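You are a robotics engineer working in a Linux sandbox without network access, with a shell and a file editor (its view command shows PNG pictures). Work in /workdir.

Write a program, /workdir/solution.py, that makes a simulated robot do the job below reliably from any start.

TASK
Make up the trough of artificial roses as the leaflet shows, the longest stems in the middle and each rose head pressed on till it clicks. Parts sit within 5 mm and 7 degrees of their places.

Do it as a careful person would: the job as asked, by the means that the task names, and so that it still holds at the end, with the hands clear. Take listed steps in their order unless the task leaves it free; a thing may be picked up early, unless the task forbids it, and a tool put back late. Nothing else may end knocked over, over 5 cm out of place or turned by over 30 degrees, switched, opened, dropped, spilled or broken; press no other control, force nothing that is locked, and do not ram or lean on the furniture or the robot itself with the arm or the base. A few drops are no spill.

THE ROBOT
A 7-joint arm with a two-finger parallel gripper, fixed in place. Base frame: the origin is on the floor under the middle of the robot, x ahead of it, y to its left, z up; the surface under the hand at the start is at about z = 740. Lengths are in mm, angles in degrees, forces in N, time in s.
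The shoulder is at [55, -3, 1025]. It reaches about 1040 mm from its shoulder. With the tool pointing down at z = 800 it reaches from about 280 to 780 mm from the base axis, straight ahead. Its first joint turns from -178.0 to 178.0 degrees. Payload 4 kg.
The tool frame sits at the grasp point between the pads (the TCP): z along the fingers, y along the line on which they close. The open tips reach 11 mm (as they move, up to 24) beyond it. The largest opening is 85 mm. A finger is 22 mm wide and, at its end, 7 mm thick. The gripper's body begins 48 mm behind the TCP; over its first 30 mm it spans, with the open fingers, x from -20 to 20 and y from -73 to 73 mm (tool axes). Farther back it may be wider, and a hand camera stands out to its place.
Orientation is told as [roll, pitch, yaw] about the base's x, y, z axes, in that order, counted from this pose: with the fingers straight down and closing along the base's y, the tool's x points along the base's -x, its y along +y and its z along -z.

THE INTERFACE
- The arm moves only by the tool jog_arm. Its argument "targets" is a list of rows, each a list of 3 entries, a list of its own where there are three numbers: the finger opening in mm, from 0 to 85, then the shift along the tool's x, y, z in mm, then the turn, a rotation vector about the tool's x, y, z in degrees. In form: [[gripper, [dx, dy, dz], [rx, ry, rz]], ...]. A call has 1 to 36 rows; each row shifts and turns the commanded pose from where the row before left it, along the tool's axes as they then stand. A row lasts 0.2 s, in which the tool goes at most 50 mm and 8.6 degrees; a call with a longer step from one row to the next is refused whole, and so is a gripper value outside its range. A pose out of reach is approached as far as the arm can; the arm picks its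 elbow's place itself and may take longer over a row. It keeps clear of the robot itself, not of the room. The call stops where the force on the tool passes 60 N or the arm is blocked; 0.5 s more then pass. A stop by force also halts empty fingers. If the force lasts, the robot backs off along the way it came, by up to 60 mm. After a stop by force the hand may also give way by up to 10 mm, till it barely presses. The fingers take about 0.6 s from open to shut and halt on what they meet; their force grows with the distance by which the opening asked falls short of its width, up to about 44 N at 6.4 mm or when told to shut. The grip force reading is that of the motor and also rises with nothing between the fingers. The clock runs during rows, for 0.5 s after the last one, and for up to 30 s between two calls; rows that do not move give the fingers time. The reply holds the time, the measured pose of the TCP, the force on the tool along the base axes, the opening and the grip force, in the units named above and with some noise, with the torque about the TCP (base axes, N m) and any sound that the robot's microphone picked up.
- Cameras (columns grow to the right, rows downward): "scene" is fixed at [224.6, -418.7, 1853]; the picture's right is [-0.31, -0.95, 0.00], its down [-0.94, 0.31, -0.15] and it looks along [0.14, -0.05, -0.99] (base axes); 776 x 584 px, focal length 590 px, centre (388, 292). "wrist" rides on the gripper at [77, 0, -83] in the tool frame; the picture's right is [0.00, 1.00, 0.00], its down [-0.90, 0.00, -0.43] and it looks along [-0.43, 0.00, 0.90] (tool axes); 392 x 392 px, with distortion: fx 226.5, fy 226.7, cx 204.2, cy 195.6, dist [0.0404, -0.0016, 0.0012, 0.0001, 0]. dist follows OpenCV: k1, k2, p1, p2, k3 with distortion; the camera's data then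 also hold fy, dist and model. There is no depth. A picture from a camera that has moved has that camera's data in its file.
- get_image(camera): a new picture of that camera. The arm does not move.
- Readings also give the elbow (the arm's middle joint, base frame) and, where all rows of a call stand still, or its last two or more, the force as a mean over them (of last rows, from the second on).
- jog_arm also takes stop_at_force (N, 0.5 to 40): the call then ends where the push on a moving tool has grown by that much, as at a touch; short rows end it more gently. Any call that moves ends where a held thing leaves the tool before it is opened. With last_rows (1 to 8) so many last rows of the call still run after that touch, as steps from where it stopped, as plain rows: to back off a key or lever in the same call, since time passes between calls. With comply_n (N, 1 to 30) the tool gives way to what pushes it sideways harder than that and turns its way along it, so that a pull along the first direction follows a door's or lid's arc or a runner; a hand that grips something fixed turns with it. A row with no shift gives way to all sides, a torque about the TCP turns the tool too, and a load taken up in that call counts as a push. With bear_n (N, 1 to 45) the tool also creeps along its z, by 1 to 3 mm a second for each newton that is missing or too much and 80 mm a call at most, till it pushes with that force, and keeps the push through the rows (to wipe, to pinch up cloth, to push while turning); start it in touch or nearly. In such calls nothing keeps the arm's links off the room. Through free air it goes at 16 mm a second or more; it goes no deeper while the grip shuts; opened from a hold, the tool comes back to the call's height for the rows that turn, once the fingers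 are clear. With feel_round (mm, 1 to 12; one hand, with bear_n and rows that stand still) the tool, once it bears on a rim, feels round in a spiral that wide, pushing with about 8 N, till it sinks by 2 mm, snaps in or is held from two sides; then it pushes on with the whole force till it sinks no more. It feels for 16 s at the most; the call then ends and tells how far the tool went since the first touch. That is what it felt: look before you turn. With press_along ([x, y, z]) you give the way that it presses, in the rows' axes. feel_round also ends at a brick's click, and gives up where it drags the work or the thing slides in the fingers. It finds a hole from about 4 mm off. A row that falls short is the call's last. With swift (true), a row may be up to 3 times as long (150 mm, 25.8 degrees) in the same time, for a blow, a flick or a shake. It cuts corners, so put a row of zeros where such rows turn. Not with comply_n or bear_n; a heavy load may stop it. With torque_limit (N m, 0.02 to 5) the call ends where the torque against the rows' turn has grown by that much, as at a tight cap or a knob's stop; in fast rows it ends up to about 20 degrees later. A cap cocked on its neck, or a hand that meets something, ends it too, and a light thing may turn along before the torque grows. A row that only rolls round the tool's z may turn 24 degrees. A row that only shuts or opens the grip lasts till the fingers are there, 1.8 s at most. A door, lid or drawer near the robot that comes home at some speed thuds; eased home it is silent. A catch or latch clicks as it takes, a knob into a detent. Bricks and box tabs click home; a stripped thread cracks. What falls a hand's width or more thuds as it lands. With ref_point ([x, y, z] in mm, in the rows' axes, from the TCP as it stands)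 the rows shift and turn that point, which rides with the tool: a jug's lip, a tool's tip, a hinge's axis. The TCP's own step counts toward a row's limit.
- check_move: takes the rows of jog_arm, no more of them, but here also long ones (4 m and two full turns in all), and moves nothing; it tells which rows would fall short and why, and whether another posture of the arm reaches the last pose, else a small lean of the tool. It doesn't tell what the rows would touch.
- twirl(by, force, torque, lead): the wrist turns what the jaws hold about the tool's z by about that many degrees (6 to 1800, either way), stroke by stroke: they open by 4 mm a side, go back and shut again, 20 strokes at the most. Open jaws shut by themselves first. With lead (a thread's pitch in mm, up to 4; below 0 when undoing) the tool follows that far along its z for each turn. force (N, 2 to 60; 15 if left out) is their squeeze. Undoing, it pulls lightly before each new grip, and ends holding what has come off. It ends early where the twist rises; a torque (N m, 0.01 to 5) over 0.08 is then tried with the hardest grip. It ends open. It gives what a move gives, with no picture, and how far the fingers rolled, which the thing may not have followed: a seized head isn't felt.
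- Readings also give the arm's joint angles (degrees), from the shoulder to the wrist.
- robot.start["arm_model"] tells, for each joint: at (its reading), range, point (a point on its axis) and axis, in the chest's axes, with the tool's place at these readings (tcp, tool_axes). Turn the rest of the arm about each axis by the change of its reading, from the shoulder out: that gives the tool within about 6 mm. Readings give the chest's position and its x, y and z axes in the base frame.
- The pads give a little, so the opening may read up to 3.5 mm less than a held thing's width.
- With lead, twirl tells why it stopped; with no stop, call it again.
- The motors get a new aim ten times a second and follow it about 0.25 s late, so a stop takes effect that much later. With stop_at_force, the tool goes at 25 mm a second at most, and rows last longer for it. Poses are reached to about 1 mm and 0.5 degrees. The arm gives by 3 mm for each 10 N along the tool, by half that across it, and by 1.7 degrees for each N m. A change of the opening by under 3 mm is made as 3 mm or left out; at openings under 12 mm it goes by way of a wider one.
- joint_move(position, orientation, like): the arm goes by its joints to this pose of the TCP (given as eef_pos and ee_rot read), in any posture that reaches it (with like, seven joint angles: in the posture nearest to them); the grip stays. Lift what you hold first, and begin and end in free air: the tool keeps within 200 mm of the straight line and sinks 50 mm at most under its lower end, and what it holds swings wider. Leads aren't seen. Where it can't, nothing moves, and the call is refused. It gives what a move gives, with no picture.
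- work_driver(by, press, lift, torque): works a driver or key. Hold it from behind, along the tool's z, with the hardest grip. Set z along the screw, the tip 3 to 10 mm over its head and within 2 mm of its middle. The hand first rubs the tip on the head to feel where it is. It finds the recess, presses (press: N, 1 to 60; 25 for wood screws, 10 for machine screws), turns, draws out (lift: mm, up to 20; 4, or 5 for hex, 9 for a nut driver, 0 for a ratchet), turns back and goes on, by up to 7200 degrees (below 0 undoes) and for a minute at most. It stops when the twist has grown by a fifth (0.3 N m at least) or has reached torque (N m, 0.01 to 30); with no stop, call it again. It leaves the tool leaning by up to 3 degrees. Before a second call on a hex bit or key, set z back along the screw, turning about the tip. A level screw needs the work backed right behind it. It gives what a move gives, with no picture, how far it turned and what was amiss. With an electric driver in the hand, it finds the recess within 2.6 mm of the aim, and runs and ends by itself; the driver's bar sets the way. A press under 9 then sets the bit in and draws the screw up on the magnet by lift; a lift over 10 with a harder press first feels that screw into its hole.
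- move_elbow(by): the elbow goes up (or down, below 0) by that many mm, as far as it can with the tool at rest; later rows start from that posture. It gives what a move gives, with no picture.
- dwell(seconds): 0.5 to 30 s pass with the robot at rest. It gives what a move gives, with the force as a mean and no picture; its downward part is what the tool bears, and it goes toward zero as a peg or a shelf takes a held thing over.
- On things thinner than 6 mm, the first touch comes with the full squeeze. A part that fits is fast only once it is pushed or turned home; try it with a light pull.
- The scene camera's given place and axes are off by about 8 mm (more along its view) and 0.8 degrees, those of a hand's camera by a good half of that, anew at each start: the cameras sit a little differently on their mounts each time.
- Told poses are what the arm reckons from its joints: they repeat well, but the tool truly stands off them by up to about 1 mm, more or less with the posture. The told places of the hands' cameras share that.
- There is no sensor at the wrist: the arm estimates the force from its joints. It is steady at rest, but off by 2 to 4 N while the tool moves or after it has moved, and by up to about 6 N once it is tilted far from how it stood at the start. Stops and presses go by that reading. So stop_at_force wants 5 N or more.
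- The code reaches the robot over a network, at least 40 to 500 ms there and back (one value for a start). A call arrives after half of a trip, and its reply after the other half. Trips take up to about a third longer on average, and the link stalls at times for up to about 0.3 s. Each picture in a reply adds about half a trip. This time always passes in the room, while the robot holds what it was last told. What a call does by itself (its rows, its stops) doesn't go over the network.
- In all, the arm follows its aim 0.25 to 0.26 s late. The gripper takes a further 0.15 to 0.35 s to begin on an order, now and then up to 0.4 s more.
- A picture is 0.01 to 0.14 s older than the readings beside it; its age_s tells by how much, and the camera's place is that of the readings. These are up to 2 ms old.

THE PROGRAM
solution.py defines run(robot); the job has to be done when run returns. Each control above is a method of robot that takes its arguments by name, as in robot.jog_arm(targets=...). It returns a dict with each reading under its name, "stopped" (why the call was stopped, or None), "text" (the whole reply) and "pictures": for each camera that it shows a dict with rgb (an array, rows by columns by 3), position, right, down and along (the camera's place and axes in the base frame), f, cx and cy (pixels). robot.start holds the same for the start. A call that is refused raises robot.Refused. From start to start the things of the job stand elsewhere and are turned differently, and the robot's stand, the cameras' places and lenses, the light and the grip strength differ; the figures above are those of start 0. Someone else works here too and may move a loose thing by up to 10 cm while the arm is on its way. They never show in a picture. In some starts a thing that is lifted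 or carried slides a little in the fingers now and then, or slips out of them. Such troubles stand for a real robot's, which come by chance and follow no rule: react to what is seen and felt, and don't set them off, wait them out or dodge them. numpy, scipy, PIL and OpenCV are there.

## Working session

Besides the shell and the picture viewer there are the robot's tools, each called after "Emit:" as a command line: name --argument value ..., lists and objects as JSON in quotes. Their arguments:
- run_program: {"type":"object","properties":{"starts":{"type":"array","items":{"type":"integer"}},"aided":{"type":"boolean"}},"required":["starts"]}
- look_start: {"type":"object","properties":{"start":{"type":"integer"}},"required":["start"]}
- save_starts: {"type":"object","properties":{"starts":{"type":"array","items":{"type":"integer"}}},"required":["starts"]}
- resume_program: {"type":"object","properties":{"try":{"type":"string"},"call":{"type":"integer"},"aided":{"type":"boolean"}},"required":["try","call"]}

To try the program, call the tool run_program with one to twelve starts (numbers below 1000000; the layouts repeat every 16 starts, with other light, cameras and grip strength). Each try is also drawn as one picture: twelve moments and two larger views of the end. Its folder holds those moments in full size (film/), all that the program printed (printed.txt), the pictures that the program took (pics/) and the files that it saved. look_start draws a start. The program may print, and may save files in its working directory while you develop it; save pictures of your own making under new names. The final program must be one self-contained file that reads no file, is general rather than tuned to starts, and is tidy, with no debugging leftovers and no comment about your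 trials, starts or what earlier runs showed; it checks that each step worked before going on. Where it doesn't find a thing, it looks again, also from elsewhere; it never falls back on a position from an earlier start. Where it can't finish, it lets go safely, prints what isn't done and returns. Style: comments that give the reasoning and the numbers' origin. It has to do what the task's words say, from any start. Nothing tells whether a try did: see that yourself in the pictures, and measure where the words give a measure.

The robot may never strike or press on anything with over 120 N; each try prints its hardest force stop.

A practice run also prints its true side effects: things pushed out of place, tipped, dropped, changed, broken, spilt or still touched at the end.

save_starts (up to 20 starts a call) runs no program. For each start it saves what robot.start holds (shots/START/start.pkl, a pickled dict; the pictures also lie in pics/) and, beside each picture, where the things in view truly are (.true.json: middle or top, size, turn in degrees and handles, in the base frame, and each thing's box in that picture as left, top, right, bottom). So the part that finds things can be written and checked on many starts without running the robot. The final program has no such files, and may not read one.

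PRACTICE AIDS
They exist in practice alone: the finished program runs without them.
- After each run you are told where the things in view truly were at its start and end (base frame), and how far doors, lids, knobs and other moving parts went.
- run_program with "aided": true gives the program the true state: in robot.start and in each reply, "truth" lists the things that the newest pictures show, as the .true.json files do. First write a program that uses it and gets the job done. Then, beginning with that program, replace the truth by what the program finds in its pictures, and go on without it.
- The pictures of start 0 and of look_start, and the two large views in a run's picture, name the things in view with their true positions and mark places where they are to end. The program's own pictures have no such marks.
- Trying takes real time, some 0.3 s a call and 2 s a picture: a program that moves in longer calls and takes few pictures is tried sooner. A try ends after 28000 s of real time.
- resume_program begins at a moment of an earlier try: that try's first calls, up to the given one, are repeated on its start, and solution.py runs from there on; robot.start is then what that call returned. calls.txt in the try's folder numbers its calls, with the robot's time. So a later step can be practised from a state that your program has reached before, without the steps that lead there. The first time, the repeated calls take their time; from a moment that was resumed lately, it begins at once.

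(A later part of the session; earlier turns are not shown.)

```bash
cd /workdir; ls dev dev/parts; wc -l dev/parts/*; cat dev/parts/00_head.py dev/parts/10_geom.py dev/parts/20_arm.py
```

```text
dev:
base0.py
build.sh
debug.py
ed.py
lib.py
mont.py
n.sh
parts

dev/parts:
00_head.py
10_geom.py
20_arm.py
30_view.py
40_eye.py
50_things.py
55_scene.py
60_job.py
   17 dev/parts/00_head.py
  152 dev/parts/10_geom.py
  272 dev/parts/20_arm.py
  283 dev/parts/30_view.py
  171 dev/parts/40_eye.py
  431 dev/parts/50_things.py
  203 dev/parts/55_scene.py
  283 dev/parts/60_job.py
 1812 total
"""Makes up the rose trough in the leaflet's order.

Moss blocks go into the two bays, stems into the moss from the outside in (short, medium, long),
and the heads onto them (yellow, pink, white). Everything is measured with the hand camera, whose
mount is calibrated first. Every move is planned against a model of what the pictures showed.
Lengths are in mm, angles in degrees, forces in N; places are in the base frame unless stated.
"""
import contextlib
import copy
import itertools

import cv2
import numpy as np
from scipy import ndimage
from scipy.spatial import cKDTree
from scipy.spatial.transform import Rotation


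# ---------------------------------------------------------------------------------------------
# Geometry
# ---------------------------------------------------------------------------------------------
EX, EY, UP = np.eye(3)
TOOL_AT_ZERO = np.diag([-1.0, 1.0, -1.0])       # the tool's axes where ee_rot reads 0, 0, 0


def norm(v):
    return np.linalg.norm(v, axis=-1)


def unit(v):
    v = np.asarray(v, float)
    return v / np.maximum(norm(v), 1e-9)[..., None]


def level(v):
    """The horizontal part of a vector."""
    return np.asarray(v, float) * [1, 1, 0]


def heading(degrees):
    return np.array([np.cos(np.radians(degrees)), np.sin(np.radians(degrees)), 0.0])


def angle(a, b):
    return np.degrees(np.arccos(np.clip(np.sum(unit(a) * unit(b), axis=-1), -1, 1)))


def turn(axis, degrees):
    return Rotation.from_rotvec(unit(axis) * degrees, degrees=True).as_matrix()


def axes(z, x_hint):
    """A rotation with the given z whose x lies as near to x_hint as it can."""
    z = unit(z)
    if norm(np.cross(z, unit(x_hint))) < 1e-4:
        x_hint = EX if abs(z[0]) < 0.9 else EY
    y = unit(np.cross(z, x_hint))
    return np.column_stack([np.cross(y, z), y, z])


class Pose:
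    """A rigid placement: origin p, and axes as the columns of R."""

    def __init__(self, p=(0, 0, 0), R=None):
        self.p = np.array(p, float)
        self.R = np.eye(3) if R is None else np.array(R, float)

    x = property(lambda self: self.R[:, 0])
    y = property(lambda self: self.R[:, 1])
    z = property(lambda self: self.R[:, 2])

    def __matmul__(self, other):
        return Pose(self.p + self.R @ other.p, self.R @ other.R)

    def __call__(self, points):
        return np.asarray(points, float) @ self.R.T + self.p

    def local(self, points):
        return (np.asarray(points, float) - self.p) @ self.R

    def inverse(self):
        return Pose(-self.R.T @ self.p, self.R.T)

    def shifted(self, by):
        return Pose(self.p + by, self.R)

    def nudged(self, step):
        """Moved by step[:3] (mm) and turned by step[3:] (degrees) along its own axes."""
        return self @ Pose(step[:3], Rotation.from_rotvec(step[3:6], degrees=True).as_matrix())

    def turn_to(self, other):
        return Rotation.from_matrix(self.R.T @ other.R).as_rotvec(degrees=True)

    def steps_to(self, other, length, degrees):
        """Even steps to another pose, of at most that length and turn."""
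        spin = self.turn_to(other)
        count = max(1, int(np.ceil(max(norm(other.p - self.p) / length, norm(spin) / degrees))))
        return [Pose(self.p + t * (other.p - self.p), self.nudged(np.r_[0, 0, 0, t * spin]).R)
                for t in np.arange(1, count + 1) / count]


class Box:
    def __init__(self, pose, size):
        self.pose, self.half = pose, np.array(size, float) / 2

    def distance(self, points):
        out = np.abs(self.pose.local(points)) - self.half
        return norm(np.maximum(out, 0)) + np.minimum(out.max(axis=-1), 0)


class Rod:
    """All that lies within radius of the segment from a to b."""

    def __init__(self, a, b, radius):
        self.a, self.span, self.radius = np.array(a, float), np.subtract(b, a), radius

    def distance(self, points):
        rel = points - self.a
        t = np.clip(rel @ self.span / max(self.span @ self.span, 1e-9), 0, 1)
        return norm(rel - t[..., None] * self.span) - self.radius


class Drum:
    """A cylinder round the pose's z, from the height low to high."""

    def __init__(self, pose, low, high, radius):
        self.pose, self.half = pose.shifted(pose.z * (low + high) / 2), np.array([radius, (high - low) / 2])

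    def distance(self, points):
        local = self.pose.local(points)
        out = np.stack([norm(local[..., :2]), np.abs(local[..., 2])], axis=-1) - self.half
        return norm(np.maximum(out, 0)) + np.minimum(out.max(axis=-1), 0)


class Cloud:
    """All that lies within radius of any of the points."""

    def __init__(self, points, radius):
        self.points, self.tree, self.radius = points, cKDTree(points), radius

    def distance(self, points):
        """Exact up to 120, which is all that matters; beyond, it tells no more than the truth."""
        outside = norm(points - points.clip(self.tree.mins, self.tree.maxes))
        return np.minimum(self.tree.query(points, distance_upper_bound=120)[0], outside.clip(120)) - self.radius


class Slab:
    """All that lies under the height z."""

    def __init__(self, z):
        self.z = z

    def distance(self, points):
        return points[..., 2] - self.z


def distance(shapes, points):
    return np.min([shape.distance(points) for shape in shapes], axis=0)


def shapes_of(things):
    return [shape for thing in things for shape in thing.shapes()]


def crowd_middle(points, radius):
    """The middle of the fullest neighbourhood of that radius."""
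    cells = 12.0 * np.unique(np.rint(np.array(points) / 12), axis=0)
    near = max(cKDTree(cells).query_ball_point(cells, radius), key=len)
    return np.percentile(cells[near], (2, 98), axis=0).mean(axis=0)

# ---------------------------------------------------------------------------------------------
# The arm: reach, clearance, paths
# ---------------------------------------------------------------------------------------------
OPEN = 85.0


class Setback(Exception):
    """A step did not go as planned; the caller looks again and tries anew."""


def finger_tip(opening):
    """How far the tips reach beyond the TCP: they swing on 57.5 mm links, from 11 to 24 mm."""
    return np.sqrt(57.5 ** 2 - (37 - (OPEN - opening) / 2) ** 2) - 33


def hand_balls(opening, mount):
    """Balls (x, y, z, radius in the tool frame) that cover fingers, gripper, camera and wrist."""
    half, tip = opening / 2, finger_tip(opening)
    side = [(x, half + 3.7, tip - back, 3.7) for x in (-7.3, 0, 7.3) for back in (3.7, 11, 18, 26, 34)]
    side += [(x, half + y, tip, 0) for x in (-11, 11) for y in (0, 7)]
    side += [(x, half + y, tip - back, r) for x in (-5, 5) for y, back, r in ((8, 20, 6), (11, 33, 8))]
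    inner, outer = np.array([half + 8, tip - 44.5]), np.array([half + 25.5, tip - 51])
    knuckle = np.array([55 + 7 * opening / OPEN, -63 - 24 * opening / OPEN])
    for t in (0, 0.33, 0.66, 1):
        side += [(x, *(inner + t * ([13, -77] - inner)), 7.5) for x in (-12, 0, 12)]
        side.append((0, *(outer + t * (knuckle - outer)), 11))
    side += [(0, 20, -68, 21), (0, 40, -80, 16), (62, 24, -160, 26)]
    middle = [(0, 0, -68, 21), (0, 0, -100, 41), (0, 0, -128, 42), (0, 0, -165, 49), (0, 0, -205, 49),
              (0, 0, -255, 52), (0, 0, -310, 58), (62, 0, -160, 26), (55, 0, -120, 18),
              (*mount((0, 0, -10)), 23)]
    side = np.array(side, float)
    return np.vstack([side, side * [1, -1, 1, 1], middle])


class Arm:
    """Moves the tool along checked paths, with the elbow up and the wrist bent one way."""

    def __init__(self, robot):
        self.robot = robot
        self.reply = robot.start
        self.aim = self.pose                    # the commanded pose, from which rows count
        self.opening = OPEN                     # the commanded opening
        self.load = None                        # balls of the held thing, in the tool frame
        self.sounds = ""
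        self.rng = np.random.default_rng(0)
        model = robot.start["arm_model"]
        joints = np.array(model["point"]) + robot.start["chest position"]
        self.shoulder = np.array([*joints[0, :2], joints[1, 2]])
        self.upper, self.fore = norm(joints[3] - joints[1]), norm(joints[5] - joints[3])
        self.hand = norm(np.array(model["tcp"]) - model["point"][5])
        self.mount = NOMINAL_MOUNT              # the hand camera in the tool frame

    # ---- readings
    @property
    def pose(self):
        rotation = Rotation.from_euler("xyz", self.reply["ee_rot"], degrees=True).as_matrix()
        return Pose(self.reply["eef_pos"], rotation @ TOOL_AT_ZERO)

    @property
    def force(self):
        return np.array(self.reply["force"], float)

    @property
    def gap(self):
        return self.reply["opening"]

    # ---- kinematics, for arrays of places p and tool directions z
    def _links(self, p, z):
        """Elbow, wrist, the shoulder's distance to it, and the axes of the elbow and wrist joints."""
        wrist = p - self.hand * z
        reach = norm(wrist - self.shoulder)
        out = unit(wrist - self.shoulder)
        hinge = unit(np.cross(UP, out))
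        along = np.clip((reach ** 2 + self.upper ** 2 - self.fore ** 2) / (2 * reach), 0, self.upper)
        elbow = (self.shoulder + along[..., None] * out
                 + np.sqrt(self.upper ** 2 - along ** 2)[..., None] * np.cross(out, hinge))
        return elbow, wrist, reach, hinge, unit(np.cross(wrist - elbow, z))

    def roll(self, p, R):
        """The last joint's angle."""
        pitch = self._links(p, R[..., 2])[4]
        return np.degrees(np.arctan2(np.sum(pitch * R[..., 0], -1), -np.sum(pitch * R[..., 1], -1)))

    def with_roll(self, p, z, roll):
        """The tool's axes for a direction and an angle of the last joint."""
        pitch = self._links(p, z)[4]
        across, roll = np.cross(z, pitch), np.radians(roll)[..., None]
        x = np.sin(roll) * pitch + np.cos(roll) * across
        return np.stack([x, np.cross(z, x), z], axis=-1)

    def ease(self, p, R):
        """How far poses keep from the joints' limits and from postures in which joints race.

        Those are a straight elbow or wrist and an upright upper arm. Below 0 is ruled out. The
        unit is about a degree; 2 mm of reach count as one.
        """
        z = R[..., 2]
        elbow, wrist, reach, hinge, pitch = self._links(p, z)
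        bend = angle(wrist - elbow, z)
        lean = 90 - angle(elbow - self.shoulder, level(wrist - self.shoulder))
        return np.min([(self.upper + self.fore - 9 - reach) / 2, (reach - 290) / 2, lean - 7,
                       (norm(level(wrist - self.shoulder)) - 220) / 2, bend - 22, 113 - bend,
                       125 - angle(hinge, pitch), 160 - np.abs(self.roll(p, R))], axis=0)

    def gaps(self, p, R, shapes, opening=None, load=None):
        """For each pose and shape, the least distance from hand, forearm and load to it."""
        balls = hand_balls(self.opening if opening is None else opening, self.mount)
        if load is not None:
            balls = np.vstack([balls, load])
        elbow, wrist = self._links(p, R[..., 2])[:2]
        forearm = wrist[:, None] + np.array([0.2, 0.4, 0.7])[:, None] * (elbow - wrist)[:, None]
        centres = np.concatenate([p[:, None] + balls[:, :3] @ R.transpose(0, 2, 1), forearm], axis=1)
        radii = np.r_[balls[:, 3], 55, 55, 55]
        # A ball that stays over 40 from a shape in all these poses needs no closer look.
        middles = centres.mean(axis=0)
        extents = norm(centres - middles).max(axis=0) + radii + 40
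        gaps = np.full((len(p), len(shapes)), 40.0)
        for k, shape in enumerate(shapes):
            near = shape.distance(middles) < extents
            if near.any():
                gaps[:, k] = (shape.distance(centres[:, near]) - radii[near]).min(axis=1, initial=40)
        return gaps

    def clearance(self, p, R, shapes, opening=None, load=None):
        return self.gaps(p, R, shapes, opening, load).min(axis=1)

    # ---- paths
    def _node(self, pose):
        return np.r_[pose.p, pose.z, self.roll(pose.p, pose.R)]

    @staticmethod
    def _length(a, b):
        """The length of a leg; a degree counts as the 3 mm that it moves the hand's far parts."""
        return norm(a[..., :3] - b[..., :3]) + 3 * angle(a[..., 3:6], b[..., 3:6]) + 1.5 * np.abs(a[..., 6] - b[..., 6])

    def effort(self, p, R, start=None):
        """How long the ways to these poses are, from start or from where the tool is."""
        nodes = np.concatenate([p, R[..., 2], self.roll(p, R)[..., None]], axis=-1)
        return self._length(self._node(start or self.aim), nodes)

    def _leg(self, a, b, spacing):
        """Poses from node a to node b. The last joint turns evenly, so it never meets its stop."""
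        t = np.linspace(0, 1, 2 + int(self._length(a, b) / spacing))[:, None]
        nodes = a + t * (b - a)
        p, z = nodes[:, :3], unit(nodes[:, 3:6])
        return p, self.with_roll(p, z, nodes[:, 6])

    def plan(self, goal, shapes, margin):
        """Nodes of a short free path to goal, or None."""
        first, last = self._node(self.aim), self._node(goal)
        ends_p, ends_R = np.array([self.aim.p, goal.p]), np.array([self.aim.R, goal.R])
        tight = self.gaps(ends_p, ends_R, shapes, load=self.load)
        stiff = min(self.ease(ends_p, ends_R).min() - 1, 0)

        def free(a, b):
            p, R = self._leg(a, b, 14)
            if self.ease(p, R).min() < stiff:
                return False
            # Where an end is itself tight, the margin grows from what it has: steeply up to 0, then slowly.
            away = norm(p[:, None] - ends_p)[..., None]
            need = np.minimum(tight + 0.6 * away, np.maximum(tight, 0) + 0.12 * away).min(axis=1) - 1
            return all(np.all(self.gaps(p[k::4], R[k::4], shapes, load=self.load) >= need[k::4].clip(max=margin))
                       for k in (2, 0, 1, 3) if len(p) > k)

        def cost(route):
            return sum(self._length(a, b) + 40 for a, b in zip(route, route[1:]))

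        def stray(node, spread):
            shift = np.r_[self.rng.normal(0, spread, 2), abs(self.rng.normal(0, spread))]
            lean = node[3:6] + self.rng.normal(0, spread / 500, 3) - self.rng.uniform(0, spread / 100) * UP
            return np.r_[node[:3] + shift, unit(lean), np.clip(node[6] + self.rng.normal(0, spread / 4), -150, 150)]

        def moved(node, by):
            return np.r_[node[:3] + by, node[3:]]

        if free(first, last):
            return [first, last]
        routes = []
        for rise in (25, 60, 110, 170):
            top = max(first[2], last[2]) + rise
            routes += [[first, moved(first, (top - first[2]) * UP), moved(last, (top - last[2]) * UP), last],
                       [first, moved(first, -rise * first[3:6]), moved(last, -rise * last[3:6]), last]]
        routes += [[first, stray(first + self.rng.uniform() * (last - first), 90), last] for _ in range(60)]
        for route in sorted(routes, key=cost):
            if all(free(a, b) for a, b in zip(route, route[1:])):
                return route
        # No simple route: grow a tree of free legs from either end until they can be joined.
        trees = [[[first]], [[last]]]
        for k in range(700):
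            mine, other = trees[k % 2], trees[1 - k % 2]
            branch = mine[self.rng.integers(len(mine))]
            node = stray(branch[-1], self.rng.choice([30, 60, 120]))
            if not free(branch[-1], node):
                continue
            mine.append(branch + [node])
            for twig in sorted(other, key=lambda b: self._length(b[-1], node))[:2]:
                if free(node, twig[-1]):
                    route = (mine[-1] + twig[::-1])[::-1 if k % 2 else 1]
                    short = [0]
                    while short[-1] < len(route) - 1:
                        short.append(next(j for j in range(len(route) - 1, short[-1], -1)
                                          if j == short[-1] + 1 or free(route[short[-1]], route[j])))
                    return [route[j] for j in short]
        return None

    # ---- moves
    def _take(self, reply):
        self.reply = reply
        self.sounds += "".join(line for line in reply["text"].splitlines() if line.startswith("heard"))

    def follow(self, poses, **options):
        """Runs one row for each pose; gives the reason if the call was stopped."""
        for at in range(0, len(poses), 36):
            rows, last = [], self.aim
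            for pose in poses[at:at + 36]:
                rows.append([self.opening, last.local(pose.p).tolist(), last.turn_to(pose).tolist()])
                last = pose
            self._take(self.robot.jog_arm(targets=rows, **options))
            self.aim = last
            if self.reply["stopped"] or "out of reach" in self.reply["text"]:
                self.aim = self.pose
                return self.reply["stopped"] or "fell short"
        return None

    def line(self, goal, step=25.0, **options):
        """Moves straight to goal by rows of at most step mm."""
        return self.follow(self.aim.steps_to(goal, step, 6), **options)

    def travel(self, goal, shapes, must=True):
        """Goes to goal round the shapes; tells whether there was a way."""
        route = self.plan(goal, shapes, 18) or self.plan(goal, shapes, 9)
        if route is None:
            if must:
                raise Setback("there is no free way")
            return False
        poses = []
        for a, b in zip(route, route[1:]):
            leg = [Pose(*pose) for pose in zip(*self._leg(a, b, 5))]
            kept = [leg[0]]
            for pose, after in zip(leg[1:], leg[2:]):
                if norm(after.p - kept[-1].p) > 42 or norm(kept[-1].turn_to(after)) > 8:
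                    kept.append(pose)
            # The arm follows 0.25 s late; a row at rest keeps it from cutting the corner.
            poses += kept[1:] + [leg[-1], leg[-1]]
        poses.pop()
        # The elbow swings out as the wrist goes round the base, so it is raised every 30 degrees.
        wrists = np.array([level(pose.p - self.hand * pose.z - self.shoulder) for pose in [self.aim] + poses])
        swing = np.cumsum(angle(wrists[:-1], wrists[1:]))
        stage = np.floor(swing / (swing[-1] + 0.01) * np.ceil(swing[-1] / 30))
        for k in np.unique(stage):
            stopped = self.follow([pose for pose, s in zip(poses, stage) if s == k])
            self.raise_elbow()
            if stopped:
                raise Setback(f"a move ended early: {stopped}")
        return True

    def raise_elbow(self):
        """Brings the elbow back over the arm's plane, where the reach model has it."""
        if norm(self._links(self.aim.p, self.aim.z)[0] - self.reply["elbow"]) > 35:
            with contextlib.suppress(self.robot.Refused):
                self._take(self.robot.move_elbow(by=150.0))

    def settle(self, goal):
        """Takes out what a move to goal has left over; readings repeat to 0.1 mm."""
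        self.follow([self.aim])
        self.aim = self.pose
        self.follow([goal, goal])

    def grip(self, opening):
        self.opening = float(opening)
        return self.follow([self.aim])
```

```bash
cd /workdir; cat dev/parts/30_view.py dev/parts/40_eye.py
```

```text
# ---------------------------------------------------------------------------------------------
# Pictures
# ---------------------------------------------------------------------------------------------
# Hue range, least and most saturation of each material, once the table top is balanced to grey.
COLOURS = {
    "pink": (-40, -8, 0.28, 1), "clay": (3, 20, 0.40, 1), "wood": (22, 42, 0.16, 0.55),
    "yellow": (35, 52, 0.50, 1), "olive": (76, 107, 0.28, 1), "leaf": (112, 155, 0.20, 1),
    "green": (62, 160, 0.18, 1), "any": (-60, 160, 0.14, 1),
}


def grown(mask, pixels):
    return cv2.dilate(np.uint8(mask), cv2.getStructuringElement(cv2.MORPH_ELLIPSE, (2 * pixels + 1,) * 2)) > 0


def camera_pose(picture):
    R = np.column_stack([picture["right"], picture["down"], picture["along"]])
    return Pose(picture["position"], Rotation.from_matrix(R).as_matrix())


def table_grey(rgb):
    """The colour of the table top: that of the brighter of the nearly colourless pixels."""
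    smooth = cv2.GaussianBlur(rgb.astype(np.float32), (0, 0), 1)
    high, low = smooth.max(axis=2), smooth.min(axis=2)
    plain = high - low < 0.3 * high
    return np.median(smooth[plain & (high >= np.percentile(high[plain], 80))], axis=0)


class View:
    """A picture with its camera. fix is the true camera's pose within the told one."""

    def __init__(self, picture, grey=None, fix=Pose(), opening=None):
        self.told, self.fix, self.opening = camera_pose(picture), fix, opening
        self.focal = np.array([picture["f"], picture.get("fy", picture["f"])])
        self.centre = np.array([picture["cx"], picture["cy"]])
        self.dist = np.array(picture.get("dist", np.zeros(5)), float)
        self.raw = picture["rgb"]
        self.screens = []                       # the shapes of what the hand held
        self.size = np.array(self.raw.shape[1::-1])
        self.balance(table_grey(self.raw) if grey is None else grey)

    def balance(self, grey):
        self.rgb = cv2.GaussianBlur((self.raw / grey).astype(np.float32), (0, 0), 0.7)
        self.masks = {}

    @property
    def pose(self):
        return self.told @ self.fix

    @property
    def greenness(self):
        """Green less red. It is linear in the colours, so blur does not shift its edges."""
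        return self.rgb[..., 1] - self.rgb[..., 0]

    def mask(self, colour):
        if colour in self.masks:
            return self.masks[colour]
        if colour == "moss":                    # a stem in front of wood looks olive too, but is narrow
            found = ndimage.binary_opening(self.mask("olive"), np.ones((9, 9)))
            found = grown(found, 3) & self.mask("green")
        elif colour == "stem":
            beside = grown(self.mask("moss"), 2) & grown(~self.mask("green"), 3)
            found = self.mask("green") & ~beside & (self.mask("leaf") | ~self.mask("moss"))
        else:
            hue, saturation, value = cv2.split(cv2.cvtColor(self.rgb, cv2.COLOR_RGB2HSV))
            low, high, least, most = COLOURS[colour]
            found = (((hue - low) % 360 <= high - low) & (saturation >= least) & (saturation <= most)
                     & (saturation * value > 0.03) & self.unmasked())
        self.masks[colour] = found
        return found

    def unmasked(self):
        """The pixels that the gripper does not cover."""
        if "hand" not in self.masks:
            covered = np.zeros(self.raw.shape[:2], np.uint8)
            if self.opening is not None:
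                mount = NOMINAL_MOUNT @ self.fix
                for part in gripper_outline(self.opening):
                    hull = cv2.convexHull(np.int32(self.pixels(mount.local(part)) + 0.5))
                    cv2.fillConvexPoly(covered, hull, 1)
            self.masks["hand"] = ~grown(covered, 2)
        return self.masks["hand"]

    def pixels(self, local):
        """Columns and rows of points given in the camera's frame; far off for those behind it."""
        x, y = np.moveaxis(np.clip(local[..., :2] / np.maximum(local[..., 2:], 1e-3), -3, 3), -1, 0)
        k1, k2, p1, p2, _ = self.dist
        r2 = x * x + y * y
        radial = 1 + np.minimum(r2, 3) * (k1 + k2 * np.minimum(r2, 3))
        bent = [x * radial + 2 * p1 * x * y + p2 * (r2 + 2 * x * x), y * radial + 2 * p2 * x * y + p1 * (r2 + 2 * y * y)]
        return np.stack(bent, axis=-1) * self.focal + self.centre

    def project(self, points):
        return self.pixels(self.pose.local(points))

    def rays(self, pixels):
        matrix = np.array([[self.focal[0], 0, self.centre[0]], [0, self.focal[1], self.centre[1]], [0, 0, 1]])
        flat = cv2.undistortPoints(np.vstack([pixels, self.centre])[:, None], matrix, self.dist)[:-1, 0]
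        return unit(np.c_[flat, np.ones(len(flat))] @ self.pose.R.T)

    def on_level(self, pixels, z):
        """Where the pixels' rays meet the height z."""
        rays, eye = self.rays(pixels), self.pose.p
        return eye + rays * ((z - eye[2]) / np.minimum(rays[:, 2], -0.02))[:, None]

    def scale(self, points):
        """Pixels for each mm at these points."""
        return self.focal[0] / np.maximum(self.pose.local(points)[..., 2], 1)

    def at(self, image, pixels, outside=0):
        """The image's values at the nearest pixels."""
        index = np.rint(pixels).astype(int)
        inside = np.all((index >= 2) & (index < self.size - 2), axis=-1)
        index = index * inside[..., None]
        return np.where(inside, image[index[..., 1], index[..., 0]], outside)

    def shows(self, pixels):
        return self.at(self.unmasked(), pixels, False)

    def sample(self, image, pixels):
        return ndimage.map_coordinates(image, [pixels[..., 1], pixels[..., 0]], order=1, mode="nearest")

    def normals(self, points, along, outward):
        """In the picture: the points, and unit normals of their edges that point outward."""
        here = self.project(points)
        normal = unit(self.project(points + 0.5 * along) - here)[:, ::-1] * [1, -1]
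        return here, normal * np.sign(np.sum(normal * (self.project(points + 0.5 * outward) - here), -1))[:, None]

    def steepest_fall(self, image, here, normal, reach, least):
        """Looks up to reach px either way along each normal for the place where the image falls most.

        Gives the offsets in px, NaN where there is no fall of at least least per px.
        """
        steps = np.arange(-reach - 1.5, reach + 1.51, 0.5)
        lines = here[:, None] + steps[:, None] * normal[:, None]
        beside = normal[:, None, ::-1] * [1, -1]
        profile = np.mean([self.sample(image, lines + k * beside) for k in (-1, 0, 1)], axis=0)
        fall = -ndimage.gaussian_filter1d(profile, 1.4, axis=1, order=1, mode="nearest") * 2
        best = 2 + np.argmax(fall[:, 2:-2] * (1 - 0.3 * (steps[2:-2] / reach) ** 2), axis=1)
        before, peak, after = (fall[np.arange(len(best)), best + k] for k in (-1, 0, 1))
        offset = steps[best] + 0.25 * np.clip((before - after) / np.minimum(before - 2 * peak + after, -1e-9), -2, 2)
        good = (peak > least) & (np.abs(offset) < reach) & self.shows(here + offset[:, None] * normal)
        return np.where(good, offset, np.nan)


NOMINAL_MOUNT = Pose((77, 0, -83.4), axes((-0.4305, 0, 0.9026), EY))


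def gripper_outline(opening):
    """Corner sets, in the tool frame, of convex parts that cover what the camera sees of the gripper."""
    half, tip = opening / 2, finger_tip(opening)

    def prism(width, profile):
        return np.array([(x, y, z) for x in (-width, width) for y, z in profile])

    parts = [prism(11, [(half, tip), (half + 7.5, tip), (half, tip - 38), (half + 7.5, tip - 38)]),
             prism(14, [(half + 7, tip - 8), (half + 20, tip - 35), (half + 7, tip - 38)]),
             prism(20, [(half + 1, tip - 40), (half + 14, tip - 37), (half + 34, tip - 48), (70, -75), (7, -77)])]
    return parts + [part * [1, -1, 1] for part in parts] + [prism(20, [(-30, -62), (30, -62), (-30, -75), (30, -75)])]


def edge_points(corners, spacing, margin=3):
    """Points round a flat convex polygon, with the edge's direction and the outward direction."""
    corners, rows = np.array(corners, float), []
    for a, b in zip(corners, np.roll(corners, -1, axis=0)):
        along, middle = unit(b - a), (a + b) / 2 - corners.mean(axis=0)
        for s in np.linspace(margin, norm(b - a) - margin, max(2, int(norm(b - a) / spacing))):
            rows.append([a + s * along, along, unit(middle - (middle @ along) * along)])
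    return np.moveaxis(np.array(rows), 1, 0)


def rectangle(x0, x1, y0, y1, z):
    return [(x0, y0, z), (x1, y0, z), (x1, y1, z), (x0, y1, z)]


def solve(residuals, x, give, scale):
    """Least squares in px that gives little weight to errors beyond scale.

    give tells how far from 0 each unknown may well be; that holds those that the pictures don't.
    """
    hold = 1 / np.square(give)
    for _ in range(5):
        errors = residuals(x)
        slopes = np.column_stack([(residuals(x + 0.01 * e) - errors) / 0.01 for e in np.eye(len(x))])
        weighed = slopes.T / (1 + (errors / scale) ** 2)
        x = x - np.linalg.solve(weighed @ slopes + np.diag(hold), weighed @ errors + hold * x)
    return x


class Edges:
    """Edge points of a model, matched with the edges in one picture."""

    def __init__(self, view, pose, image, outline, reach, least=0.012):
        points, along, outward = outline
        here, normal = view.normals(pose(points), along @ pose.R.T, outward @ pose.R.T)
        offset = view.steepest_fall(image, here, normal, reach, least)
        found = np.isfinite(offset)
        self.view, self.expected = view, np.count_nonzero(view.shows(here))
        self.points, self.normal = points[found], normal[found]
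        self.pixels = here[found] + offset[found, None] * self.normal

    def errors(self, pose):
        return np.sum((self.view.project(pose(self.points)) - self.pixels) * self.normal, axis=-1)


def agreement(edges, pose):
    """The share of the edge points in view that lie within 0.7 px of an edge in the picture."""
    close = sum(np.count_nonzero(np.abs(e.errors(pose)) < 0.7) for e in edges)
    return close / max(sum(e.expected for e in edges), 8)


def fit(thing, views, reaches, give, pivot=None):
    """Moves a thing so that its outline meets the pictures' edges; gives the agreement.

    give is along and about the axes of the pose pivot, which is the thing's own if left out.
    """
    pivot = pivot or thing.pose
    rest, x = pivot.inverse() @ thing.pose, np.zeros(6)
    for reach in reaches:
        edges = [e for view in views for e in thing.edges(view, reach)]
        x = solve(lambda x: np.concatenate([e.errors(pivot.nudged(x) @ rest) for e in edges]), x, give, reach / 4)
        thing.pose = pivot.nudged(x) @ rest
    return agreement(edges, thing.pose)


def grid(*ranges):
    return np.stack(np.meshgrid(*ranges, indexing="ij"), axis=-1).astype(float)


def hidden(points, eye, shapes):
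    """Which points the shapes hide from the eye."""
    sight = points[..., None, :] + unit(eye - points)[..., None, :] * np.arange(5, 150, 7)[:, None]
    return np.any([shape.distance(sight).min(axis=-1) < 1 for shape in shapes + [Slab(0)]], axis=0)


class Witnesses:
    """What several pictures say about where things of one colour are."""

    def __init__(self, views, colour):
        # A pixel says 1 on that colour, -1 on grey ground, and 0 on anything else, which may hide it.
        # A pixel of slack covers the arm's own error of about 1 mm.
        self.views, self.colour = views, colour
        self.maps = [np.where(grown(view.mask(colour), 1), 1, -np.int8(~grown(view.mask("any"), 1) & view.unmasked()))
                     .astype(np.int8) for view in views]

    def verdicts(self, points):
        return np.array([view.at(image, view.project(points)) for view, image in zip(self.views, self.maps)])

    def presence(self, points, least=2):
        """1 where enough pictures agree on something, -1 where any shows empty space, else 0."""
        verdicts = self.verdicts(points)
        return np.where((verdicts < 0).any(axis=0), -1, np.int8(np.sum(verdicts > 0, axis=0) >= least))

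    def support(self, points):
        """From -1 to 1: how well the points keep within that colour's exact outlines."""
        total, count = 0, 0
        for view in self.views:
            pixels = view.project(points)
            inside, other = view.at(view.mask(self.colour), pixels), view.at(view.mask("any"), pixels)
            total, count = total + np.where(inside, 1, np.where(other, 0, -1)) * view.shows(pixels), count + view.shows(pixels)
        return total / np.maximum(count, 2)

    def explain(self, centres, radii):
        """What these balls cover no longer speaks for anything else."""
        for view, image in zip(self.views, self.maps):
            covered = np.zeros(image.shape, np.uint8)
            for pixel, radius in zip(view.project(centres), radii * view.scale(centres)):
                cv2.circle(covered, np.int32(pixel + 0.5).tolist(), int(min(radius, 60) + 2.5), 1, -1)
            image[(covered > 0) & (image > 0)] = 0


def best_rectangle(image, size, ring, yaws):
    """Where in the image a rectangle's inside is highest over a ring round it: (score, cell, yaw)."""
    reach = int(np.hypot(*size) / 2 + ring) + 1
    cells, found = grid(*[np.arange(-reach, reach + 1)] * 2), []
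    for yaw in yaws:
        out = (np.abs(cells @ turn(UP, yaw)[:2, :2]) - np.array(size) / 2).max(axis=-1)
        inside, outside = (out <= 0) & (out > -4 * ring), (out > 0) & (out <= ring)
        score = cv2.filter2D(np.float32(image), -1, np.float32(inside / inside.sum() - outside / outside.sum()),
                             borderType=cv2.BORDER_CONSTANT)
        found.append((score.max(), np.unravel_index(score.argmax(), score.shape), yaw))
    return max(found)


# ---------------------------------------------------------------------------------------------
# The hand camera: where to look from, its calibration, and depth from three pictures
# ---------------------------------------------------------------------------------------------
def finger_outline(opening):
    """Edges of the open fingers in the tool frame, each directed from its light to its dark side."""
    half, tip = opening / 2, finger_tip(opening)
    lines = [((-11, 0, -6), (-11, 0, -33), EX, 12), ((-6, 0, -0.86), (5, 0, -0.86), -UP, 4),
             ((11, 1.35, -6), (11, 1.35, -35), -EY, 12), ((11, 6.48, -18), (11, 6.48, -35), EY, 8),
             ((9, 0, -1.92), (9, 1.5, -1.92), -UP, 2), ((11, 2.6, -38.39), (11, 5.4, -38.39), -UP, 3)]
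    rows = np.array([[point + (0, half, tip), unit(np.subtract(b, a)), dark]
                     for a, b, dark, count in lines for point in np.linspace(a, b, count)])
    return np.moveaxis(np.vstack([rows, rows * [1, -1, 1]]), 1, 0)


class Eye:
    """Takes pictures with the hand camera from places that the arm can safely reach."""

    def __init__(self, robot, arm):
        self.robot, self.arm = robot, arm
        self.grey, self.fix, self.last = None, Pose(), None

    def snap(self):
        view = View(self.robot.get_image(camera="wrist")["pictures"]["wrist"], self.grey, self.fix, self.arm.gap)
        # The picture tells where the tool has come to rest; the next moves count from there.
        view.tool = self.arm.aim = view.told @ NOMINAL_MOUNT.inverse()
        self.last = view
        return view

    def foresee(self, tool):
        """The last picture's camera, as it would stand with the tool at that pose."""
        view = copy.copy(self.last)
        view.told = tool @ NOMINAL_MOUNT
        return view

    def look(self, target, distance, tilts, shapes, earlier=(), axis=None, screens=(), roll=None, toward=None):
        """Takes a picture of the target points, from a direction unlike the earlier pictures'.

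        tilts are the angles from the vertical to choose from. For a long thing, give its axis:
        then only the direction round that counts. screens are shapes that could hide the target.
        roll (of the last joint) and toward (the direction to the camera) are wishes.
        """
        arm, target = self.arm, np.atleast_2d(target)
        middle = target.mean(axis=0)
        backs = unit(np.array([heading(a) * np.sin(np.radians(t)) + UP * np.cos(np.radians(t))
                               for t in tilts for a in range(0, 360, 20)]))
        across = (lambda v: unit(v)) if axis is None else (lambda v: unit(np.cross(v, axis)))
        worth = np.zeros(len(backs))
        for view in earlier:
            likeness = across(backs) @ across(view.pose.p - middle)
            worth += 1200 * (np.abs(likeness) if axis is not None else np.maximum(likeness, 0)) ** 4
        if axis is not None:
            worth += 500 * (backs @ axis) ** 2
        if screens:
            worth += 2500 * hidden(target, (middle + distance * backs)[:, None], screens).mean(axis=1)
        if toward is not None:
            worth += 25 * angle(backs, toward)
        # The fingers fill the picture's lower corners, so the target goes 4 to 20 degrees above its middle.
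        rays = [arm.mount.R @ (0, -np.sin(np.radians(a)), np.cos(np.radians(a))) for a in (4, 12, 20)]
        spins = Rotation.from_euler("z", range(0, 360, 20), degrees=True).as_matrix()
        turns = np.array([spin @ axes(ray, EX).T for ray in rays for spin in spins])
        R = np.concatenate([axes(-back, EX) @ turns for back in backs])
        for farther in (1, 1.25, 1.6, 2.1):
            p = np.repeat(middle + farther * distance * backs, len(turns), axis=0) - R @ arm.mount.p
            ease = arm.ease(p, R)
            cost = np.repeat(worth, len(turns)) + arm.effort(p, R) + 15 * np.maximum(15 - ease, 0)
            if roll is not None:
                cost += 10 * np.abs(arm.roll(p, R) - roll)
            order = [k for k in np.argsort(cost) if ease[k] > 2]
            for batch in (order[at:at + 40] for at in range(0, len(order), 40)):
                clear = arm.clearance(p[batch], R[batch], shapes, load=arm.load) > 22
                for k in np.array(batch)[clear][:1]:
                    if arm.travel(Pose(p[k], R[k]), shapes, must=False):
                        return self.snap()
        raise Setback("there is no place to look from")

    def around(self, count, target, distance, tilts, shapes, earlier=(), **wishes):
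        """The earlier pictures and count more."""
        views = list(earlier)
        for _ in range(count):
            views.append(self.look(target, distance, tilts, shapes, views, **wishes))
        return views

    def triple(self, target, distance, tilts, shapes, **wishes):
        """Three pictures for relief(), 45 mm apart; the steps lead back toward the robot."""
        views = [self.look(target, distance, tilts, shapes, **wishes)]
        start, inward = self.arm.aim, unit(level(self.arm.shoulder - self.arm.aim.p))
        for side in (45, -45):
            self.arm.line(start.shifted(turn(UP, side) @ inward * 45))
            views.append(self.snap())
        return views

    def calibrate(self, views, trough):
        """Finds how the camera truly sits; gives the agreement of the trough's edges.

        The trough's rim, seen with the hand turned different ways, must stay in one place, and
        the fingers must show where they are known to be.
        """
        self.grey = np.median([table_grey(view.raw) for view in views], axis=0)
        for view in views:
            view.balance(self.grey)
        hand = copy.copy(views[0])
        hand.told, hand.opening, hand.masks = NOMINAL_MOUNT, None, {}
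        fingers = np.mean([view.rgb.mean(axis=2) for view in views], axis=0)
        outline = finger_outline(views[0].opening)
        # The camera may sit 10 mm off, 20 px at the fingers: first try every shift, in steps of 1 mm.
        hand.fix, shifts = Pose(), grid(*[np.arange(-16, 17)] * 3).reshape(-1, 1, 3)
        normal = hand.normals(*outline)[1]
        pixels = hand.pixels(NOMINAL_MOUNT.local(outline[0]) - shifts)
        fall = hand.at(fingers, pixels - normal) - hand.at(fingers, pixels + normal)
        start, x = trough.pose, np.r_[shifts[np.clip(fall, -0.05, 0.05).sum(axis=1).argmax(), 0], np.zeros(9)]

        def adopt(x):
            self.fix, trough.pose = Pose().nudged(x[:6]), start.nudged(x[6:])
            for view in views + [hand]:
                view.fix = self.fix

        def residuals(x):
            adopt(x)
            return np.concatenate([e.errors(trough.pose) for e in rim] + [3 * own.errors(Pose())])

        for reach in (9, 7, 5, 4, 3, 3, 2, 2):
            adopt(x)
            rim = [e for view in views for e in trough.edges(view, reach)]
            own = Edges(hand, Pose(), fingers, outline, 2.5, 0.01)
            x = solve(residuals, x, (8, 8, 8, 1, 1, 1) + trough.GIVE, reach / 4)
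            for view in views:
                view.masks = {}
        adopt(x)
        self.arm.mount = NOMINAL_MOUNT @ self.fix
        return min(agreement(rim, trough.pose), agreement([own], Pose()))


def relief(views):
    """Points on patterned surfaces, and their colours' names, from three pictures taken close together.

    The other two are warped onto the first for one depth after another; a pixel's depth is the
    one at which its surroundings match both.
    """
    first = views[0]
    matrix = np.array([[first.focal[0], 0, first.centre[0]], [0, first.focal[1], first.centre[1]], [0, 0, 1]])
    images = [cv2.undistort(np.sqrt(view.rgb.mean(axis=2)), matrix, view.dist) for view in views]
    shown = [cv2.undistort(np.float32(view.unmasked()), matrix, view.dist) for view in views]

    def mean(image):
        return cv2.blur(image, (7, 7))

    def spread(image):
        return np.sqrt(np.maximum(mean(image * image) - mean(image) ** 2, 0) + 0.004 ** 2)

    nearness, scores = np.linspace(1 / 1200, 1 / 110, 100), []
    for w in nearness:
        matches = []
        for view, image, valid in list(zip(views, images, shown))[1:]:
            step = view.pose.inverse() @ first.pose
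            warp = matrix @ (step.R + np.outer(step.p, UP) * w) @ np.linalg.inv(matrix)
            image, valid = (cv2.warpPerspective(i, warp, tuple(first.size), flags=cv2.INTER_LINEAR | cv2.WARP_INVERSE_MAP)
                            for i in (image, valid))
            match = (mean(image * images[0]) - mean(image) * mean(images[0])) / (spread(image) * spread(images[0]))
            matches.append(np.where(mean(valid * shown[0]) > 0.999, match, 0))
        scores.append(np.minimum(*matches))
    scores = np.array(scores)
    best, top = scores.argmax(axis=0), scores.max(axis=0)
    rival = np.where(np.abs(np.arange(len(nearness))[:, None, None] - best) > 3, scores, -1).max(axis=0)
    depth = np.where((top > 0.8) & (top - rival > 0.08), best, -1).astype(np.int16)
    cv2.filterSpeckles(depth, -1, 80, 1)
    rows, columns = np.nonzero(depth > 0)
    local = np.c_[columns, rows, np.ones(len(rows))] @ np.linalg.inv(matrix).T / nearness[depth[rows, columns], None]
    names = ("green", "pink", "yellow", "clay", "wood")
    return first.pose(local), np.select([first.at(first.mask(n), first.pixels(local), False) for n in names], names, "white")
```

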